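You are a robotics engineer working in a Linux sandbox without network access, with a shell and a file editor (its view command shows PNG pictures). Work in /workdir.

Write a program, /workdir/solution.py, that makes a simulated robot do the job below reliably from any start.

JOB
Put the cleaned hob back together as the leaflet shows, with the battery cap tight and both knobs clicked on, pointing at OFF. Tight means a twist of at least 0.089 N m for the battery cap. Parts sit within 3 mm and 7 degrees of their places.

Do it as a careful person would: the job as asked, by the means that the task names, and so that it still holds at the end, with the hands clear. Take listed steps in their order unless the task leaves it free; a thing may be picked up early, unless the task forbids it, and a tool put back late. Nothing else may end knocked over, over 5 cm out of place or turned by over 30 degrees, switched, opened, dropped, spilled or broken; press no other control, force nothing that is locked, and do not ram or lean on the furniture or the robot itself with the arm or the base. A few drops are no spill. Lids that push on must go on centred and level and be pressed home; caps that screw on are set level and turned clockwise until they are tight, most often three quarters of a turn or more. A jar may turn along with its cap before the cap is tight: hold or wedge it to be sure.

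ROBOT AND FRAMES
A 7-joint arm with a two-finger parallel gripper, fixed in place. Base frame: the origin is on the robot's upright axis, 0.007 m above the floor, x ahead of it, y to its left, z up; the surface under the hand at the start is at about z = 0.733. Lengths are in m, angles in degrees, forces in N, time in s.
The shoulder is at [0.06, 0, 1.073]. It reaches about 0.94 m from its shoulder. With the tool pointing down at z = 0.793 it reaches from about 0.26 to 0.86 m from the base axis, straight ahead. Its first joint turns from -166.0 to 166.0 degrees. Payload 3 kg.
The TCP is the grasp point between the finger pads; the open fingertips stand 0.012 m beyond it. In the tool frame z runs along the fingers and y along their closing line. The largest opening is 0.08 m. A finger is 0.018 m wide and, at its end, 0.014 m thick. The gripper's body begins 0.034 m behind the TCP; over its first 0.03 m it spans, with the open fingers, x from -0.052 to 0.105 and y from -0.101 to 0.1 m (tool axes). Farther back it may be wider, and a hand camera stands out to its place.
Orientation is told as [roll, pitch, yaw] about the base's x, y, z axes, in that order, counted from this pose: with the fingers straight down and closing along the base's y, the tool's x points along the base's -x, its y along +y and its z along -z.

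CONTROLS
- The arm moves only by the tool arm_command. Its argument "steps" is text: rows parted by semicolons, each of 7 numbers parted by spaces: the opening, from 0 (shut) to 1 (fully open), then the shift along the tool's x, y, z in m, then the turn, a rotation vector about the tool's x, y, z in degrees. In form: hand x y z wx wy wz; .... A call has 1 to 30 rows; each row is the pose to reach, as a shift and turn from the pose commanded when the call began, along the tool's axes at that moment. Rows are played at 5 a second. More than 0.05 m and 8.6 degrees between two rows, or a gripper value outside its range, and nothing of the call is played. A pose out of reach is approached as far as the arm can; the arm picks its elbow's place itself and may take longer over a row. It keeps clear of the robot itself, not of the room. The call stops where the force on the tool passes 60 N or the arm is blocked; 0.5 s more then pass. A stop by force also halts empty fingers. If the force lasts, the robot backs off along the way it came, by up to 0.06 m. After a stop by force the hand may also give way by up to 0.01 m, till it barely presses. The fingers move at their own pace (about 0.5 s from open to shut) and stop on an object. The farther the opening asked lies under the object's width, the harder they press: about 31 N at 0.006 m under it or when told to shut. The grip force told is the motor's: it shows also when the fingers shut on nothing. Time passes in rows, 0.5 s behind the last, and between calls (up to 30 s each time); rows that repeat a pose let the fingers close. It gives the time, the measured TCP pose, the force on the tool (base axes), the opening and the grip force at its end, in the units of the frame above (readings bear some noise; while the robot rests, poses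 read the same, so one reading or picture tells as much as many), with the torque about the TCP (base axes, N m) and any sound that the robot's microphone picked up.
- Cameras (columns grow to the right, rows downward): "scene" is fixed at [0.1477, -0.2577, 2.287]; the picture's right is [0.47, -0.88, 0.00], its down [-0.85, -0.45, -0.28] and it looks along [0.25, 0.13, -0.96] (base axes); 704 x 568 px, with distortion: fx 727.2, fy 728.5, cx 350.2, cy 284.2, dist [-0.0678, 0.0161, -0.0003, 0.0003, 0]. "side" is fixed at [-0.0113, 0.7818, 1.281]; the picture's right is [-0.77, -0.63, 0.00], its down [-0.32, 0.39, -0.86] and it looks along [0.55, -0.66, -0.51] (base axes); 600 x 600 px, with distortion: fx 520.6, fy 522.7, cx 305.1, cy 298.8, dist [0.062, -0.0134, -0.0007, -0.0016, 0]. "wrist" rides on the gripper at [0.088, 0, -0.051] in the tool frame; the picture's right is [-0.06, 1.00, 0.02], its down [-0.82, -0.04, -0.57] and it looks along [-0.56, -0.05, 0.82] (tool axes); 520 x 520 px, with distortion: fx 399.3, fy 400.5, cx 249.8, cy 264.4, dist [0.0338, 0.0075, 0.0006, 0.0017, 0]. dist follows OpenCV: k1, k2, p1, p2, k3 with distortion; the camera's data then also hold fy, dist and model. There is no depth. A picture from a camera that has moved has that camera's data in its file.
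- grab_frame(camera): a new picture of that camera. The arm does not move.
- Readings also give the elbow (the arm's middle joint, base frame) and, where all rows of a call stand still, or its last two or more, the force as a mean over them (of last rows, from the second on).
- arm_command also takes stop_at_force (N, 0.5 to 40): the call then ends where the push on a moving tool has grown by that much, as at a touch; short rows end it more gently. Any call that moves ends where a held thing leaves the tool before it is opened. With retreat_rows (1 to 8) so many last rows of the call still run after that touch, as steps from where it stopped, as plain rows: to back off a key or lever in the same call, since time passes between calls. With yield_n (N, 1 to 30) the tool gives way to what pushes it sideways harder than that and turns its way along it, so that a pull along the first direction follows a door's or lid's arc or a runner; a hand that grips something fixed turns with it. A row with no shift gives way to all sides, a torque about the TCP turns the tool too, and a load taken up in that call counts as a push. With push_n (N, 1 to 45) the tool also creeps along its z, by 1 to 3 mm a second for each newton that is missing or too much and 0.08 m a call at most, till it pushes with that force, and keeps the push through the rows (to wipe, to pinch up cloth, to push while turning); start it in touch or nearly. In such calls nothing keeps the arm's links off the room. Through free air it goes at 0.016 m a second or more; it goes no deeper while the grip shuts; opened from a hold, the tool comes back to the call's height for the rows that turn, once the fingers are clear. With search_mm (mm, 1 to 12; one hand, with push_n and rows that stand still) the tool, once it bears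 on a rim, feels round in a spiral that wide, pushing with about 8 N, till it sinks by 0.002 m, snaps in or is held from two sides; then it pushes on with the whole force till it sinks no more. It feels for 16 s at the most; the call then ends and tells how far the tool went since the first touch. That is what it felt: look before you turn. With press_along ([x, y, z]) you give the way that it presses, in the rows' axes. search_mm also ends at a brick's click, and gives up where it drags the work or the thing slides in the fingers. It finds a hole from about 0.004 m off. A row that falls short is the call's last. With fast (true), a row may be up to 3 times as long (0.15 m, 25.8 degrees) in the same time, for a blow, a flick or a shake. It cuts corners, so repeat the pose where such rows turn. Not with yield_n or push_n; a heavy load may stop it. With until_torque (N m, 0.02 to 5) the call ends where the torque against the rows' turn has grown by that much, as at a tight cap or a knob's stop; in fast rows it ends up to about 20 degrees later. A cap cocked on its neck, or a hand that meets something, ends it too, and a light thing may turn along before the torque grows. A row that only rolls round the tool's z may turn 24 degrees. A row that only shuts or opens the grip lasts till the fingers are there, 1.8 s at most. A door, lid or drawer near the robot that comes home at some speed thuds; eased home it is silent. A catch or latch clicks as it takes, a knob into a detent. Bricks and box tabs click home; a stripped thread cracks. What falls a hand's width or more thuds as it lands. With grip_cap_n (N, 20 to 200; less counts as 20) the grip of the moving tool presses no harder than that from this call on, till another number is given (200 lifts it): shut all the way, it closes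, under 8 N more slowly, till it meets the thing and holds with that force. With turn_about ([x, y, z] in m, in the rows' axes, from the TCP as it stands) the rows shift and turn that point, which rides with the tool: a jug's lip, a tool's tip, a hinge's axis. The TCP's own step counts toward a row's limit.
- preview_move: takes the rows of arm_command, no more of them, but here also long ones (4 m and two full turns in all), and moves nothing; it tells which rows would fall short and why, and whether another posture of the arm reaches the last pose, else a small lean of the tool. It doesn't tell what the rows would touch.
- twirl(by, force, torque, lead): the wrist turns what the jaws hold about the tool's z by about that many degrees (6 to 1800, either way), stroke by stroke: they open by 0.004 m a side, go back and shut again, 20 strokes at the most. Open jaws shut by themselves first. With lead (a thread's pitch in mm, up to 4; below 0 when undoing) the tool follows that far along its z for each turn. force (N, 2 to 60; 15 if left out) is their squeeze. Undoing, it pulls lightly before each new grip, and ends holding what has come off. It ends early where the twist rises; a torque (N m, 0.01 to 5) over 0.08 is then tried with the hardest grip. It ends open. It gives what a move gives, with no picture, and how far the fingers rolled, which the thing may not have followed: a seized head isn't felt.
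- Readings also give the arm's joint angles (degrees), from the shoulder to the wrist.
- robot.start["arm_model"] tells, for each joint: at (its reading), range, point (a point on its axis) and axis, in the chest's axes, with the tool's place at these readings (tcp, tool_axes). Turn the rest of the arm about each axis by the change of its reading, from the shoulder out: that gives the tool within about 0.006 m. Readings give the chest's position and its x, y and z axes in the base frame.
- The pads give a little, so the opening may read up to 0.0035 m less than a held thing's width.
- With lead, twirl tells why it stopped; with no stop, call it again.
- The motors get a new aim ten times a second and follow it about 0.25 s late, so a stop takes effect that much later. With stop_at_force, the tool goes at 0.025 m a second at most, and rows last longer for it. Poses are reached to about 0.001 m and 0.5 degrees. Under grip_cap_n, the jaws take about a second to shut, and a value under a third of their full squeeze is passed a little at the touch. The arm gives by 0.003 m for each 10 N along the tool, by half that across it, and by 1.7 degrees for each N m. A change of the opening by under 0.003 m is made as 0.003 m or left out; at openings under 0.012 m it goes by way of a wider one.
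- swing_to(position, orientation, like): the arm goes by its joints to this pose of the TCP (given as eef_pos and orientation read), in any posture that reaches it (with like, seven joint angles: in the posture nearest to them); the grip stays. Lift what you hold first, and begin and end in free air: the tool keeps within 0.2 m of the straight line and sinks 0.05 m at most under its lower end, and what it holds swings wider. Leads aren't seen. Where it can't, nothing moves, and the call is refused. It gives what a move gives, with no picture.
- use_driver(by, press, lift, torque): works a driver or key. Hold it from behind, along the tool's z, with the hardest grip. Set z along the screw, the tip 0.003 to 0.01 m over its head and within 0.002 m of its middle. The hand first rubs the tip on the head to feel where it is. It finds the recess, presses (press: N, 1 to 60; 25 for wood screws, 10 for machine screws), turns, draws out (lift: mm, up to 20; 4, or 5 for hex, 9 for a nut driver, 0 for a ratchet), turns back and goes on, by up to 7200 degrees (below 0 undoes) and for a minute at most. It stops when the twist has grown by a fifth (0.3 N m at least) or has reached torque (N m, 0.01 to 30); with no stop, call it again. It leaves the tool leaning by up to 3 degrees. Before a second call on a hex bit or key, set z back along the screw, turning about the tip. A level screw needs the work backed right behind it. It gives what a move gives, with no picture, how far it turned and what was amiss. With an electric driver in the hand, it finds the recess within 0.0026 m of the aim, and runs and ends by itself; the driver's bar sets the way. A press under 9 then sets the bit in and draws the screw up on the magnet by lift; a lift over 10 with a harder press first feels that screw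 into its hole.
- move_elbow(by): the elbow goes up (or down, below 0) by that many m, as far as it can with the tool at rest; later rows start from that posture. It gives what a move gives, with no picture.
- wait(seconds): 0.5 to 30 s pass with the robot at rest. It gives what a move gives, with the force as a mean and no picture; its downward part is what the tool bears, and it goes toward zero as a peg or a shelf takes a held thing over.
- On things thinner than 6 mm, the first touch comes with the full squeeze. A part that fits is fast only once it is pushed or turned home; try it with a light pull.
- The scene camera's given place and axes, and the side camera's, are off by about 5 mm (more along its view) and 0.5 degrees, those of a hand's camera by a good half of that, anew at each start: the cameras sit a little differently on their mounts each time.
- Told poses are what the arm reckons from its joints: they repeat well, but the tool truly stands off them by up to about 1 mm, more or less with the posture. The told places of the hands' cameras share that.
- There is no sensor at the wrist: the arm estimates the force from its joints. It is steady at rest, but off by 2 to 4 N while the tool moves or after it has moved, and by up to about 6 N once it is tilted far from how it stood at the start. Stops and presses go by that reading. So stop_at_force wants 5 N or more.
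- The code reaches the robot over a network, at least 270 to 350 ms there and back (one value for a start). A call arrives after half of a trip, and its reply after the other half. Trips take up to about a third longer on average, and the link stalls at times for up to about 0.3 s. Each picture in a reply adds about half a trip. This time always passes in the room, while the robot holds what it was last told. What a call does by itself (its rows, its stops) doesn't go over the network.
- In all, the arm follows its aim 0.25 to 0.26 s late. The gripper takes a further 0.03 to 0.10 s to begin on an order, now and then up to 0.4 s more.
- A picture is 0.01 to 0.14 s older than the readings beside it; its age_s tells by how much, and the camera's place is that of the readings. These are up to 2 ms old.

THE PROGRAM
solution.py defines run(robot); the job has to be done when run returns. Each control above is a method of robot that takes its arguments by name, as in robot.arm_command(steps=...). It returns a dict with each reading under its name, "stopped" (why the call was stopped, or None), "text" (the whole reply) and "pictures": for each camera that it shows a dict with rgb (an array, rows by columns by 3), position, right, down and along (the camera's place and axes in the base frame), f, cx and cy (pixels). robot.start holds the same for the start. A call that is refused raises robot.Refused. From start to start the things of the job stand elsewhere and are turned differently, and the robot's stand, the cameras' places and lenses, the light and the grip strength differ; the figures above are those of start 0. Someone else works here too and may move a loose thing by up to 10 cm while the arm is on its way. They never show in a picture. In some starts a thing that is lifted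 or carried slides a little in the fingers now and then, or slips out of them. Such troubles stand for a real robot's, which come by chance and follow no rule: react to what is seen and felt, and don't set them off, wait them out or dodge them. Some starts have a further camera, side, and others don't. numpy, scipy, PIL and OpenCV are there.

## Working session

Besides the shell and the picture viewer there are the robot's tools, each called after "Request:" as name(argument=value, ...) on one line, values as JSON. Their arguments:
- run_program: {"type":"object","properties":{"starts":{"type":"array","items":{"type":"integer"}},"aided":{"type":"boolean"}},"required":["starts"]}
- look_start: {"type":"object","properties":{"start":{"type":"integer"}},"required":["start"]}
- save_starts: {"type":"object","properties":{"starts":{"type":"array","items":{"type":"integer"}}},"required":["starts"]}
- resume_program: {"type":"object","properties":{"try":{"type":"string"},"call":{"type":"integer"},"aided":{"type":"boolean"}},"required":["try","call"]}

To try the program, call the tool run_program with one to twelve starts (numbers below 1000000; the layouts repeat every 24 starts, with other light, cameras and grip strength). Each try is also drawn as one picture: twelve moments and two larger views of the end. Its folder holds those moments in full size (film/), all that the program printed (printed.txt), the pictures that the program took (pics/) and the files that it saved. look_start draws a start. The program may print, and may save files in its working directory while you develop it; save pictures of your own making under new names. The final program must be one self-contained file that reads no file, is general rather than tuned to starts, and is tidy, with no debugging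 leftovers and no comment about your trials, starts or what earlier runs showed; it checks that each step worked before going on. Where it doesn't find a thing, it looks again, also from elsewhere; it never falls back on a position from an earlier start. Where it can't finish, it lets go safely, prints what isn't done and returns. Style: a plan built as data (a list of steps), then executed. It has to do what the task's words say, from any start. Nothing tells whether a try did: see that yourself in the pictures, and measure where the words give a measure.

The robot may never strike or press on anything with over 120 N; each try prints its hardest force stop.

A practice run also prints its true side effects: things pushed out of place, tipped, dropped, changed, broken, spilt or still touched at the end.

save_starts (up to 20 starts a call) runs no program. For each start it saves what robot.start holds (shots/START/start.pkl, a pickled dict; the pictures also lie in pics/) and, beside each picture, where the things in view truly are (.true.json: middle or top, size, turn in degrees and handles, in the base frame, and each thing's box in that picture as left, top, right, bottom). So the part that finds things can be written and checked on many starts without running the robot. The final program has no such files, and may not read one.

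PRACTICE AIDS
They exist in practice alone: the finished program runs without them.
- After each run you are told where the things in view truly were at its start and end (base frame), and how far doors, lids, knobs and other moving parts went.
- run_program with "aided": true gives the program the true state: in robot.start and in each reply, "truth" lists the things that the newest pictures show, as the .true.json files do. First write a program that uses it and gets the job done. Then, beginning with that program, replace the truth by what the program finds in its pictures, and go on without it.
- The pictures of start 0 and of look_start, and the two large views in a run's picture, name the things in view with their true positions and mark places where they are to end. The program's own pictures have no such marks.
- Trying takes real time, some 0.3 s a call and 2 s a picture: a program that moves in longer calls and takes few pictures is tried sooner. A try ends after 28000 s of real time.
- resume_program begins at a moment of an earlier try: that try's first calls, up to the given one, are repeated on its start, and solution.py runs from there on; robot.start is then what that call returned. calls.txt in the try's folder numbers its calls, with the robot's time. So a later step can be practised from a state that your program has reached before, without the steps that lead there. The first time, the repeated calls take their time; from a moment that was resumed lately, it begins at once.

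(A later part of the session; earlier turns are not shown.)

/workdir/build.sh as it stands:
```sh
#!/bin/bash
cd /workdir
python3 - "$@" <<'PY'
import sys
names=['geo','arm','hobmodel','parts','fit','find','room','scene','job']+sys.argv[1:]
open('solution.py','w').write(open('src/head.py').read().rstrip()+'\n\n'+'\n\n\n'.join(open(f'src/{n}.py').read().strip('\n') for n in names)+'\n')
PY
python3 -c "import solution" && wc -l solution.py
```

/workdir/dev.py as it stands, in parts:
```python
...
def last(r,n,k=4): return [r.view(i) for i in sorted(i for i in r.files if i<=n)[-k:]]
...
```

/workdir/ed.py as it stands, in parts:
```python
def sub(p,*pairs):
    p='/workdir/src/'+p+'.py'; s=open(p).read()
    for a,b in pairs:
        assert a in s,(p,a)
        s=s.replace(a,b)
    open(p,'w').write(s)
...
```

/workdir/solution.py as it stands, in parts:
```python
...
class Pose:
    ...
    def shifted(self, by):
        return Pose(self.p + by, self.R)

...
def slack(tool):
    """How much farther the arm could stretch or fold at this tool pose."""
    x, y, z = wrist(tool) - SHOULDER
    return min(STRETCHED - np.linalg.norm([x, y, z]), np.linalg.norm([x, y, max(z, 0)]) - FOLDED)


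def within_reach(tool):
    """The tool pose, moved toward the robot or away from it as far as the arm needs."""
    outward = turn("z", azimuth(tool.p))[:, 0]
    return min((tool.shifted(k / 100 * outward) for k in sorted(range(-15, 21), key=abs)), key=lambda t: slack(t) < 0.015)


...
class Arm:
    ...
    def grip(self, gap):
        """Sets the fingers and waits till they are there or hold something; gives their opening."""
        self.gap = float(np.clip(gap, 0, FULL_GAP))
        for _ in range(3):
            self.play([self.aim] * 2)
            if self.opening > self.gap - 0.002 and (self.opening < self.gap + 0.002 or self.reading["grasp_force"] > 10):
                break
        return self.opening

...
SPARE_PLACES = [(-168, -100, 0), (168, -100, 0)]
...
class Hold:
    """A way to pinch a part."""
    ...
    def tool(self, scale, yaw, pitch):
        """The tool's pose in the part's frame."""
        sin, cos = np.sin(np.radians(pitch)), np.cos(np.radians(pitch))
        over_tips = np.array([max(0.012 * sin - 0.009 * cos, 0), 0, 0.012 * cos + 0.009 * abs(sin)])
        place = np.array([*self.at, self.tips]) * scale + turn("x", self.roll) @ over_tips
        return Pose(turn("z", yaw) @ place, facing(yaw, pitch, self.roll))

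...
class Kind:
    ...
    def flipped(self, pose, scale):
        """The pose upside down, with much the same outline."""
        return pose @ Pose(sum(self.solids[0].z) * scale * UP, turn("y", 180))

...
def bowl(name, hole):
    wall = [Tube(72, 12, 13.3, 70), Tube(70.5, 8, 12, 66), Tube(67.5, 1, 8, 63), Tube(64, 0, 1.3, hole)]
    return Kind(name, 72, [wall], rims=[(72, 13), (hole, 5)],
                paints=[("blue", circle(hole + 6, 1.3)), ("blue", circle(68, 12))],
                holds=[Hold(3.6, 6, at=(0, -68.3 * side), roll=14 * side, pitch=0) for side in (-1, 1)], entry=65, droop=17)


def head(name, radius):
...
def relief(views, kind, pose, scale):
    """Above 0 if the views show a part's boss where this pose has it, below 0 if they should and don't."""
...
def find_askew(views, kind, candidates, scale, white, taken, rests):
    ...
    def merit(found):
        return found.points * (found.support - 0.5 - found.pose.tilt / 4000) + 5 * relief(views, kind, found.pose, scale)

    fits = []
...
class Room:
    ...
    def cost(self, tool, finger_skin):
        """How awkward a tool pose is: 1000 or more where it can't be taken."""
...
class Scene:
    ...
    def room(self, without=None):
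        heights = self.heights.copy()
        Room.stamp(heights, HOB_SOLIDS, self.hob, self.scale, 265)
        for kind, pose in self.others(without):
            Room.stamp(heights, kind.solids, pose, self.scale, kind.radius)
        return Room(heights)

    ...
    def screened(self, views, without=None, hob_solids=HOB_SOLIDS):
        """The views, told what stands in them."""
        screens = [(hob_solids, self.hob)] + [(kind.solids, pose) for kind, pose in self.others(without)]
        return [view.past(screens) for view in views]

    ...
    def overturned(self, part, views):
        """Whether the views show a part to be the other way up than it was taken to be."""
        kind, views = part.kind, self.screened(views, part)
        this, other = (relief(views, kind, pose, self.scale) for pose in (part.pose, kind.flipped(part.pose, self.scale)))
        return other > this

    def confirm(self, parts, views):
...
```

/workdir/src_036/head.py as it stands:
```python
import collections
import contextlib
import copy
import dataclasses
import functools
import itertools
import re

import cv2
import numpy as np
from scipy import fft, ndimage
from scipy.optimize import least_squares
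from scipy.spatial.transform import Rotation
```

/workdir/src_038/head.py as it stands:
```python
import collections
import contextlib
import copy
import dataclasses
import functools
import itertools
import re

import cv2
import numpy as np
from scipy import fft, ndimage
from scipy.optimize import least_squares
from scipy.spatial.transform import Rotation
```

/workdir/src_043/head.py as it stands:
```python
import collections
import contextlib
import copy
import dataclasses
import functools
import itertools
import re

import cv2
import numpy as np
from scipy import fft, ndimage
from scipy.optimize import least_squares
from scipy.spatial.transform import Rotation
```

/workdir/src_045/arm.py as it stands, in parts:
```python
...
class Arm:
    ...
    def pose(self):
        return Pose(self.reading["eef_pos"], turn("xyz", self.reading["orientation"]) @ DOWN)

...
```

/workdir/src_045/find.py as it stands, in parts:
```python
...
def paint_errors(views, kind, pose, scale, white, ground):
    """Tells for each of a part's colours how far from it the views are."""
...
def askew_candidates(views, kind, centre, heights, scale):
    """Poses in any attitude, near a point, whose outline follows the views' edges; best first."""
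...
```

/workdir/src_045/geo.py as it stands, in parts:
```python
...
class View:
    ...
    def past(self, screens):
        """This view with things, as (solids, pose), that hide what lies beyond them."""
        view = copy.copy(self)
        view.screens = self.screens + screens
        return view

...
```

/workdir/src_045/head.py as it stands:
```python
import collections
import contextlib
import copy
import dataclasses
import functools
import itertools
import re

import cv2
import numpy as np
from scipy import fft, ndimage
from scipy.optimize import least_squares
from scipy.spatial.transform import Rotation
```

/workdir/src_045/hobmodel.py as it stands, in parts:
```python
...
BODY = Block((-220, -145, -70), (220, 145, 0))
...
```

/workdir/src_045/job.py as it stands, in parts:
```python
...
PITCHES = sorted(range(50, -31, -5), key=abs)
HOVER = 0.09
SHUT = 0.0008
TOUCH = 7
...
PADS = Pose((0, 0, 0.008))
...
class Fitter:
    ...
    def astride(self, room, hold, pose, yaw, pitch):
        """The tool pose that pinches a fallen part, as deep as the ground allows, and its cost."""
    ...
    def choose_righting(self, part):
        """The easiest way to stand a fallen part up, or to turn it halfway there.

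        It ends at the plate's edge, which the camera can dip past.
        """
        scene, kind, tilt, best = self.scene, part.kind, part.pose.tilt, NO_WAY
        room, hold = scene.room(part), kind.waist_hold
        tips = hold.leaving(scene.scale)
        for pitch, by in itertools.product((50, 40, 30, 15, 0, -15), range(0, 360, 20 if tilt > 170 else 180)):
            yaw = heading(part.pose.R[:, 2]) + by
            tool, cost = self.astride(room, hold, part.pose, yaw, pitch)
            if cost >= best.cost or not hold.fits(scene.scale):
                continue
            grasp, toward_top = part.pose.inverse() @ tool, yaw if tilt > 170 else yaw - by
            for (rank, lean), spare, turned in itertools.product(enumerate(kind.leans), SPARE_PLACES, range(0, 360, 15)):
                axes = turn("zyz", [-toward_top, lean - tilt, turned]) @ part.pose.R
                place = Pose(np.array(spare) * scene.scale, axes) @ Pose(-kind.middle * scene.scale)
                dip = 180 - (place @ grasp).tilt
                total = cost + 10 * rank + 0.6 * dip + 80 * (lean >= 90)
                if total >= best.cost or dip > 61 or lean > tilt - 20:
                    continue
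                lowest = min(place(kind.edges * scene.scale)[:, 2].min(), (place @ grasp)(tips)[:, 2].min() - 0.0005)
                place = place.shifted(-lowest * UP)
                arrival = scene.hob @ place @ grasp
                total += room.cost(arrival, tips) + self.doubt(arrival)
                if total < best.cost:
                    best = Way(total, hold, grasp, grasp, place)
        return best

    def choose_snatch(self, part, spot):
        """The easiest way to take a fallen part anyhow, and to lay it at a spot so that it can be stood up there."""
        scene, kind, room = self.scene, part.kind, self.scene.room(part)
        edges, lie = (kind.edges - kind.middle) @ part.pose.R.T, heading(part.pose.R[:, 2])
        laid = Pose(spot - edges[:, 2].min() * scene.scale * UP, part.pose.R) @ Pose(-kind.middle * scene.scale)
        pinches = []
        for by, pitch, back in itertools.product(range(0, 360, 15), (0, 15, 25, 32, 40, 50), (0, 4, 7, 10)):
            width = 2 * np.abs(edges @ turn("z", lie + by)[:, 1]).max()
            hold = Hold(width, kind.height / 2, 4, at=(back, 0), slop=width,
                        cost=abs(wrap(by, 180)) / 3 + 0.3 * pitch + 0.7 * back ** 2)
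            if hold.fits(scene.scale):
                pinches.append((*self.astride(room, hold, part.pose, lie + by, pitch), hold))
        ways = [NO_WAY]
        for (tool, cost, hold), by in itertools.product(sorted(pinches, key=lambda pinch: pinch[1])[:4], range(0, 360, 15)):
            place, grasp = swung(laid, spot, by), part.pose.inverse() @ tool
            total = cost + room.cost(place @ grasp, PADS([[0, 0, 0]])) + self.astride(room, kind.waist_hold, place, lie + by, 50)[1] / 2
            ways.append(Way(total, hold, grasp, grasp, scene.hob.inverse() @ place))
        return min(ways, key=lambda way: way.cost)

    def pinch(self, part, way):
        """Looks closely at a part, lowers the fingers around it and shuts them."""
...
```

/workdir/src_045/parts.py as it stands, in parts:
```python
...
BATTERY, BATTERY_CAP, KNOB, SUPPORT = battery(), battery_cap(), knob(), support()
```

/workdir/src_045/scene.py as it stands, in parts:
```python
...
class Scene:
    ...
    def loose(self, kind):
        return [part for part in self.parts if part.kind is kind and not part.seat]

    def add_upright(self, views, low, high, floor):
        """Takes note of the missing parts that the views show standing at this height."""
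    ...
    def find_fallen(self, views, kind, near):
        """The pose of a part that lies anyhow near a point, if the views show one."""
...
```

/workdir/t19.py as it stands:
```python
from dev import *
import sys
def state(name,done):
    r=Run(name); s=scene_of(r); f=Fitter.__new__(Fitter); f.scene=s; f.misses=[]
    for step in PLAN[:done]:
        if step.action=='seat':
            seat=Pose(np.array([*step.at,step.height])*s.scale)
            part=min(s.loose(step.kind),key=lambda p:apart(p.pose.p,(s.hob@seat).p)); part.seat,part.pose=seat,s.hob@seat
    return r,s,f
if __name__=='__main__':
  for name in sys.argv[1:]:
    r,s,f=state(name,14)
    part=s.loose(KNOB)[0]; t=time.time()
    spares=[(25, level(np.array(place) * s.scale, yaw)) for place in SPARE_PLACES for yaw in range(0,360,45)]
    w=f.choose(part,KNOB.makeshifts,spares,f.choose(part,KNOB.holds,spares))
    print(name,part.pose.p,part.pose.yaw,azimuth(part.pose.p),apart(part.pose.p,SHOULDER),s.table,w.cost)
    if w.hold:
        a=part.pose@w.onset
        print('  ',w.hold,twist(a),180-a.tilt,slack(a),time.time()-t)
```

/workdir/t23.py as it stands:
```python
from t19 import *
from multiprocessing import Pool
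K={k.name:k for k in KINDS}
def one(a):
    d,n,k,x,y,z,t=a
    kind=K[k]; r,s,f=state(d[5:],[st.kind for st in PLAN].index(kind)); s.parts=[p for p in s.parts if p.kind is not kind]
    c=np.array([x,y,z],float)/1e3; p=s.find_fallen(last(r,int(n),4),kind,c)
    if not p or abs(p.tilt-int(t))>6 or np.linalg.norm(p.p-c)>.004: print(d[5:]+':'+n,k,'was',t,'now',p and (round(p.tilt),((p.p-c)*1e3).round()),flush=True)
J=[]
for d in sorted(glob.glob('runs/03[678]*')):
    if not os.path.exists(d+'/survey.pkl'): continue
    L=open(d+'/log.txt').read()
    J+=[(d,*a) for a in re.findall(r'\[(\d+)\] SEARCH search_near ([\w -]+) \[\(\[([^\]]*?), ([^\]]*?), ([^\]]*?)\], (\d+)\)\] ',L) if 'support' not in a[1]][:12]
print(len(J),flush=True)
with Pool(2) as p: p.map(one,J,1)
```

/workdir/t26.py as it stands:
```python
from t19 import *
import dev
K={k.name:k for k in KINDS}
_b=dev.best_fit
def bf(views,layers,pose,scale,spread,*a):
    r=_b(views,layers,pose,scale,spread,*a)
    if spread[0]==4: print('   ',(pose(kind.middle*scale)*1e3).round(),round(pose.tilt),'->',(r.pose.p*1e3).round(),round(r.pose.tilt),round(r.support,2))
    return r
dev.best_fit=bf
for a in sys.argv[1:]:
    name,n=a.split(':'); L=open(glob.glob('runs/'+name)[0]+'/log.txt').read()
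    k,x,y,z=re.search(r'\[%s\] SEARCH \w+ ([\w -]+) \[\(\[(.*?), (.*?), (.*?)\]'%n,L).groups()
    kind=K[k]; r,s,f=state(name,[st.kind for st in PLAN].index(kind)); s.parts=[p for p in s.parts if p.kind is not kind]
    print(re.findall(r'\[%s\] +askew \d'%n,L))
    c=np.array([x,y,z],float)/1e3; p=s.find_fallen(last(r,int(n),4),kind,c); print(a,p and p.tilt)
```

```bash
cd /workdir && cat > t32.py <<'EOF'
from t19 import *
import dev
kind=BATTERY
r,s,f=state('038_start171',9); s.parts=[p for p in s.parts if p.kind is not kind]
V=last(r,344,4)
for c in ([.337,-.070,.814],[.3368,-.0681,.8143],[.33,-.06,.814],[.35,-.08,.814]):
    c=np.array(c); p=s.find_fallen(V,kind,c); print(p and (p.p,p.tilt))
c=np.array([.337,-.070,.814])
C=askew_candidates(V,kind,np.r_[c[:2],s.plate],np.arange(s.table,s.plate+.06,.004),s.scale)
W=[v.past([([BODY],s.hob)]) for v in V]
for p in C[:8]: print((p(kind.middle*s.scale)*1e3).round(),round(p.tilt),next(paint_errors(V,kind,p,s.scale,s.white,.8*s.white)),next(paint_errors(W,kind,p,s.scale,s.white,.8*s.white)))
s.add_upright(V,c-.2,c+.2,s.plate); print([(p.pose.p) for p in s.loose(kind)])
EOF
OMP_NUM_THREADS=1 python3 t32.py | head -40
```

```text
None
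(array([ 0.3371, -0.0696,  0.8147]), 0.2134194882457087)
None
None
[337. -70. 833.] 0 0.04906601190567017 0.04906601190567017
[392. -84. 825.] 20 0.12374252557754517 0.11993015289306641
[337. -74. 825.] 20 0.09205681562423706 0.09649236977100373
[383. -80. 833.] 20 0.15809566259384156 0.15809566259384156
[390. -85. 821.] 20 0.1506821233034134 1.0
[395. -90. 805.] 20 0.2328000831604004 1.0
[395.   0. 813.] 59 0.1319766055047512 0.1413273411989212
[338. -62. 797.] 20 0.1498474869132042 1.0
[array([ 0.3371, -0.0695,  0.8143])]
```

View /workdir/v/show.png

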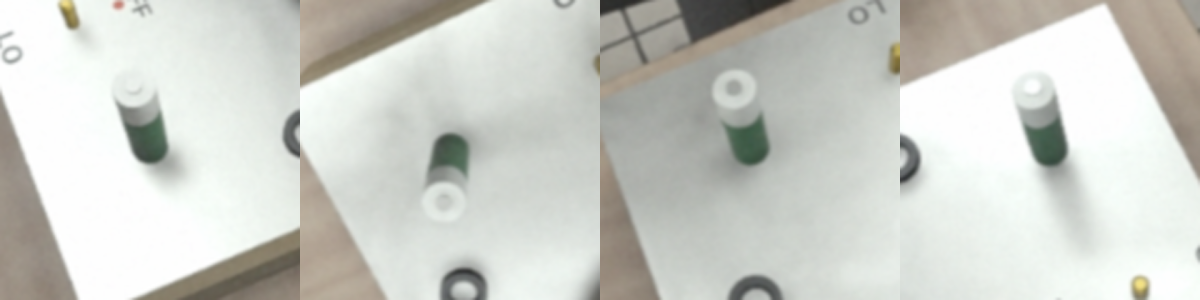

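```bash
cd /workdir && cat v/t23.out | tail -n +7; pkill -f t23.py; cat > e.py <<'EOF'
from ed import *
sub('arm',("""    return min((tool.shifted(k / 100 * outward) for k in sorted(range(-15, 21), key=abs)), key=lambda t: slack(t) < 0.015)
""","""    moved = (tool.shifted(cm / 100 * outward) for cm in sorted(range(-15, 21), key=abs))
    return next((pose for pose in moved if slack(pose) >= 0.015), tool)
"""),
("""            if self.opening > self.gap - 0.002 and (self.opening < self.gap + 0.002 or self.reading["grasp_force"] > 10):
""","""            excess = self.opening - self.gap
            if abs(excess) < 0.002 or (excess > 0 and self.reading["grasp_force"] > 10):
"""))
sub('parts',("""                holds=[Hold(3.6, 6, at=(0, -68.3 * side), roll=14 * side, pitch=0) for side in (-1, 1)], entry=65, droop=17)
""","""                holds=[Hold(3.6, 6, at=(0, -68.3 * side), roll=14 * side, pitch=0) for side in (-1, 1)],
                entry=65, droop=17)
"""))
sub('find',("""        return found.points * (found.support - 0.5 - found.pose.tilt / 4000) + 5 * relief(views, kind, found.pose, scale)
""","""        on_edges = found.points * (found.support - 0.5 - found.pose.tilt / 4000)
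        return on_edges + 5 * relief(views, kind, found.pose, scale)
"""))
sub('scene',("""        kind, views = part.kind, self.screened(views, part)
        this, other = (relief(views, kind, pose, self.scale) for pose in (part.pose, kind.flipped(part.pose, self.scale)))
        return other > this
""","""        kind, scale, views = part.kind, self.scale, self.screened(views, part)
        return relief(views, kind, kind.flipped(part.pose, scale), scale) > relief(views, kind, part.pose, scale)
"""))
sub('job',("""            for (rank, lean), spare, turned in itertools.product(enumerate(kind.leans), SPARE_PLACES, range(0, 360, 15)):
""","""            for (rank, lean), spare, turned in itertools.product(enumerate(kind.leans), SPARE_PLACES, TURNS):
"""),
("""        for by, pitch, back in itertools.product(range(0, 360, 15), (0, 15, 25, 32, 40, 50), (0, 4, 7, 10)):
""","""        for by, pitch, back in itertools.product(TURNS, (0, 15, 25, 32, 40, 50), (0, 4, 7, 10)):
"""),
("""sorted(pinches, key=lambda pinch: pinch[1])[:4], range(0, 360, 15)):""","""sorted(pinches, key=lambda pinch: pinch[1])[:4], TURNS):"""),
("""            total = cost + room.cost(place @ grasp, PADS([[0, 0, 0]])) + self.astride(room, kind.waist_hold, place, lie + by, 50)[1] / 2
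""","""            _, next_cost = self.astride(room, kind.waist_hold, place, lie + by, 50)
            total = cost + room.cost(place @ grasp, [PADS.p]) + next_cost / 2
"""),
("""HOVER = 0.09
""","""TURNS = range(0, 360, 15)
HOVER = 0.09
"""))
EOF
PYTHONPATH=. python3 e.py && ./build.sh && awk 'length>120' solution.py | wc -l; sed -n 1,16p src/job.py
```

```text
038_start177:458 battery was 90 now None
038_start184:682 knob was 76 now None
1925 solution.py
0
# ---------------------------------------------------------------- handling the parts

ATTEMPTS = 16
PITCHES = sorted(range(50, -31, -5), key=abs)
TURNS = range(0, 360, 15)
HOVER = 0.09
SHUT = 0.0008
TOUCH = 7
NUDGES = [(0, 0), (0, 0), (1.2, 0), (-1.2, 0), (0, 1.2), (0, -1.2), (2.2, 0), (-2.2, 0)]
TIGHT = 0.2
STROKE, TWIST_HOLD = 80, Hold(30, 5, spare=3.5)
HARDEST_PUSH = 48
PADS = Pose((0, 0, 0.008))

Way = collections.namedtuple("Way", "cost hold onset grasp place", defaults=[None] * 4)
NO_WAY = Way(1000)
```

```bash
cd /workdir && for a in "038_start177 440 500" "038_start184 660 740"; do set -- $a; echo "== $1"; awk -v a=$2 -v b=$3 -F'[][]' '$2>=a && $2<=b' runs/$1/log.txt | grep -E 'SEARCH|SETBACK|TOPPLE|WAY|INSPECT|askew' | grep -v 'None$' | grep -v '\[\] cpu' | cut -c1-150 | head -8; done; OMP_NUM_THREADS=1 python3 t26.py 038_start177:458 038_start184:682 | head -44
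```

```text
== 038_start177
[448]   askew 4 [ 284.8 -173.1  813.3] (array([ 287. , -234.3,  813.1]), 90, np.float64(0.6))
[458]   askew 4 [ 287.  -234.3  813.3] (array([ 314.3, -241.3,  813.2]), 90, np.float64(0.54))
[458]   askew 4 [ 434.8 -173.1  813.3] (array([ 347.6, -261.1,  815.3]), 96, np.float64(0.22))
[458]   askew 4 [209.8 -43.2 813.3] (array([253.7, -86.7, 812.7]), 89, np.float64(0.45))
[458]   askew 4 [ 134.8 -173.1  813.3] (array([ 213.6, -196.5,  752.3]), 24, np.float64(0.14))
[458]   askew 4 [ 209.8 -303.   813.3] (array([ 258.6, -226.9,  813. ]), 90, np.float64(0.56))
[458]   askew 4 [ 359.8 -303.   813.3] (array([ 282. , -233. ,  813.1]), 90, np.float64(0.62))
[458] SEARCH search_near battery [([282.0, -233.0, 813.0], 90)] cpu 44
== 038_start184
[666]   askew 2 [ 869.4 -249.4  813.3] (array([ 877.7, -193.9,  814.6]), 115, np.float64(0.59))
[666]   askew 3 [ 958.  -229.9  813.3] (array([ 881.3, -240.9,  802.9]), 177, np.float64(0.51))
[666]   askew 4 [ 820.6 -161.   813.3] (array([ 888.2, -194.6,  796.7]), 141, np.float64(0.74))
[674]   askew 3 [ 880.4 -195.7  813.3] (array([ 860.1, -250.6,  771.9]), 116, np.float64(0.56))
[674]   askew 3 [1030.4 -195.7  813.3] (array([1004.1, -193.3,  871.9]), 90, np.float64(0.47))
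[674]   askew 3 [955.4 -65.8 813.3] (array([871.9, -92.7, 769.8]), 103, np.float64(0.7))
[682]   askew 3 [871.9 -92.7 813.3] (array([903.1, -54.6, 776. ]), 76, np.float64(0.63))
[682] SEARCH search_near knob [([903.0, -55.0, 776.0], 76)] cpu 47
['[458]   askew 4', '[458]   askew 4', '[458]   askew 4', '[458]   askew 4', '[458]   askew 4', '[458]   askew 4', '[458]   askew 4']
    [ 331. -246.  816.] 98 -> [ 308. -240.  813.] 90 0.54
    [ 315. -242.  816.] 98 -> [ 339. -248.  813.] 90 0.53
    [ 335. -248.  812.] 98 -> [ 361. -254.  813.] 90 0.54
    [ 326. -245.  816.] 98 -> [ 351. -251.  813.] 91 0.51
    [ 360. -308.  780.] 79 -> [ 363. -282.  783.] 89 0.35
    [ 274. -293.  756.] 79 -> [ 269. -317.  754.] 88 0.41
    [ 351. -309.  792.] 79 -> [ 354. -287.  794.] 88 0.42
    [ 267. -306.  748.] 79 -> [ 270. -285.  744.] 82 0.36
    [ 274. -294.  760.] 59 -> [ 267. -313.  750.] 67 0.3
    [ 278. -296.  768.] 98 -> [ 281. -272.  773.] 97 0.41
    [ 222. -197.  752.] 20 -> [ 225. -201.  729.] 14 0.19
    [ 334. -245.  820.] 118 -> [ 313. -238.  825.] 105 0.35
    [ 354. -309.  788.] 79 -> [ 345. -334.  794.] 89 0.34
    [ 318. -241.  820.] 118 -> [ 297. -233.  830.] 112 0.29
    [ 266. -294.  760.] 79 -> [ 271. -267.  764.] 88 0.43
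    [ 298. -260.  768.] 79 -> [ 319. -268.  763.] 79 0.28
    [ 291. -236.  812.] 98 -> [ 268. -229.  813.] 90 0.55
    [ 338. -308.  792.] 79 -> [ 334. -332.  790.] 90 0.43
038_start177:458 None
['[682]   askew 3']
    [ 890. -103.  770.] 44 -> [ 884. -111.  762.] 52 0.56
    [ 884. -101.  766.] 22 -> [ 885. -106.  763.] 24 0.58
    [ 887. -110.  770.] 44 -> [ 885. -102.  766.] 34 0.5
    [ 884. -101.  766.] 22 -> [ 885. -106.  763.] 18 0.53
    [899. -45. 798.] 111 -> [885. -41. 798.] 104 0.5
    [896. -43. 794.] 22 -> [898. -47. 782.] 15 0.48
    [ 887. -110.  770.] 44 -> [ 886. -101.  765.] 37 0.48
    [891. -52. 774.] 89 -> [904. -54. 777.] 80 0.55
    [ 889. -105.  778.] 22 -> [ 885. -103.  765.] 22 0.52
    [ 891. -103.  770.] 44 -> [ 884. -109.  766.] 47 0.52
    [887. -98. 770.] 133 -> [ 888. -108.  780.] 132 0.48
    [ 889. -103.  774.] 22 -> [ 884. -102.  762.] 29 0.56
    [ 890. -100.  790.] 22 -> [ 887. -105.  776.] 23 0.52
    [896. -43. 794.] 22 -> [899. -48. 779.] 25 0.46
    [ 889. -110.  770.] 44 -> [ 884. -103.  762.] 38 0.53
    [ 890. -103.  770.] 22 -> [ 885. -106.  764.] 24 0.48
    [883. -98. 750.] 133 -> [ 884. -105.  763.] 135 0.52
    [891. -52. 774.] 66 -> [903. -55. 776.] 80 0.56
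038_start184:682 None
```

```bash
cd /workdir && ./build.sh && rm -rf src_046 && cp -r src src_046 && grep -nE '_log|open\(|pickle|truth|TOPPLE' solution.py | head; md5sum solution.py
```

```text
1925 solution.py
b58795cbfcd048f1d1c4189a5eca3259  solution.py
```

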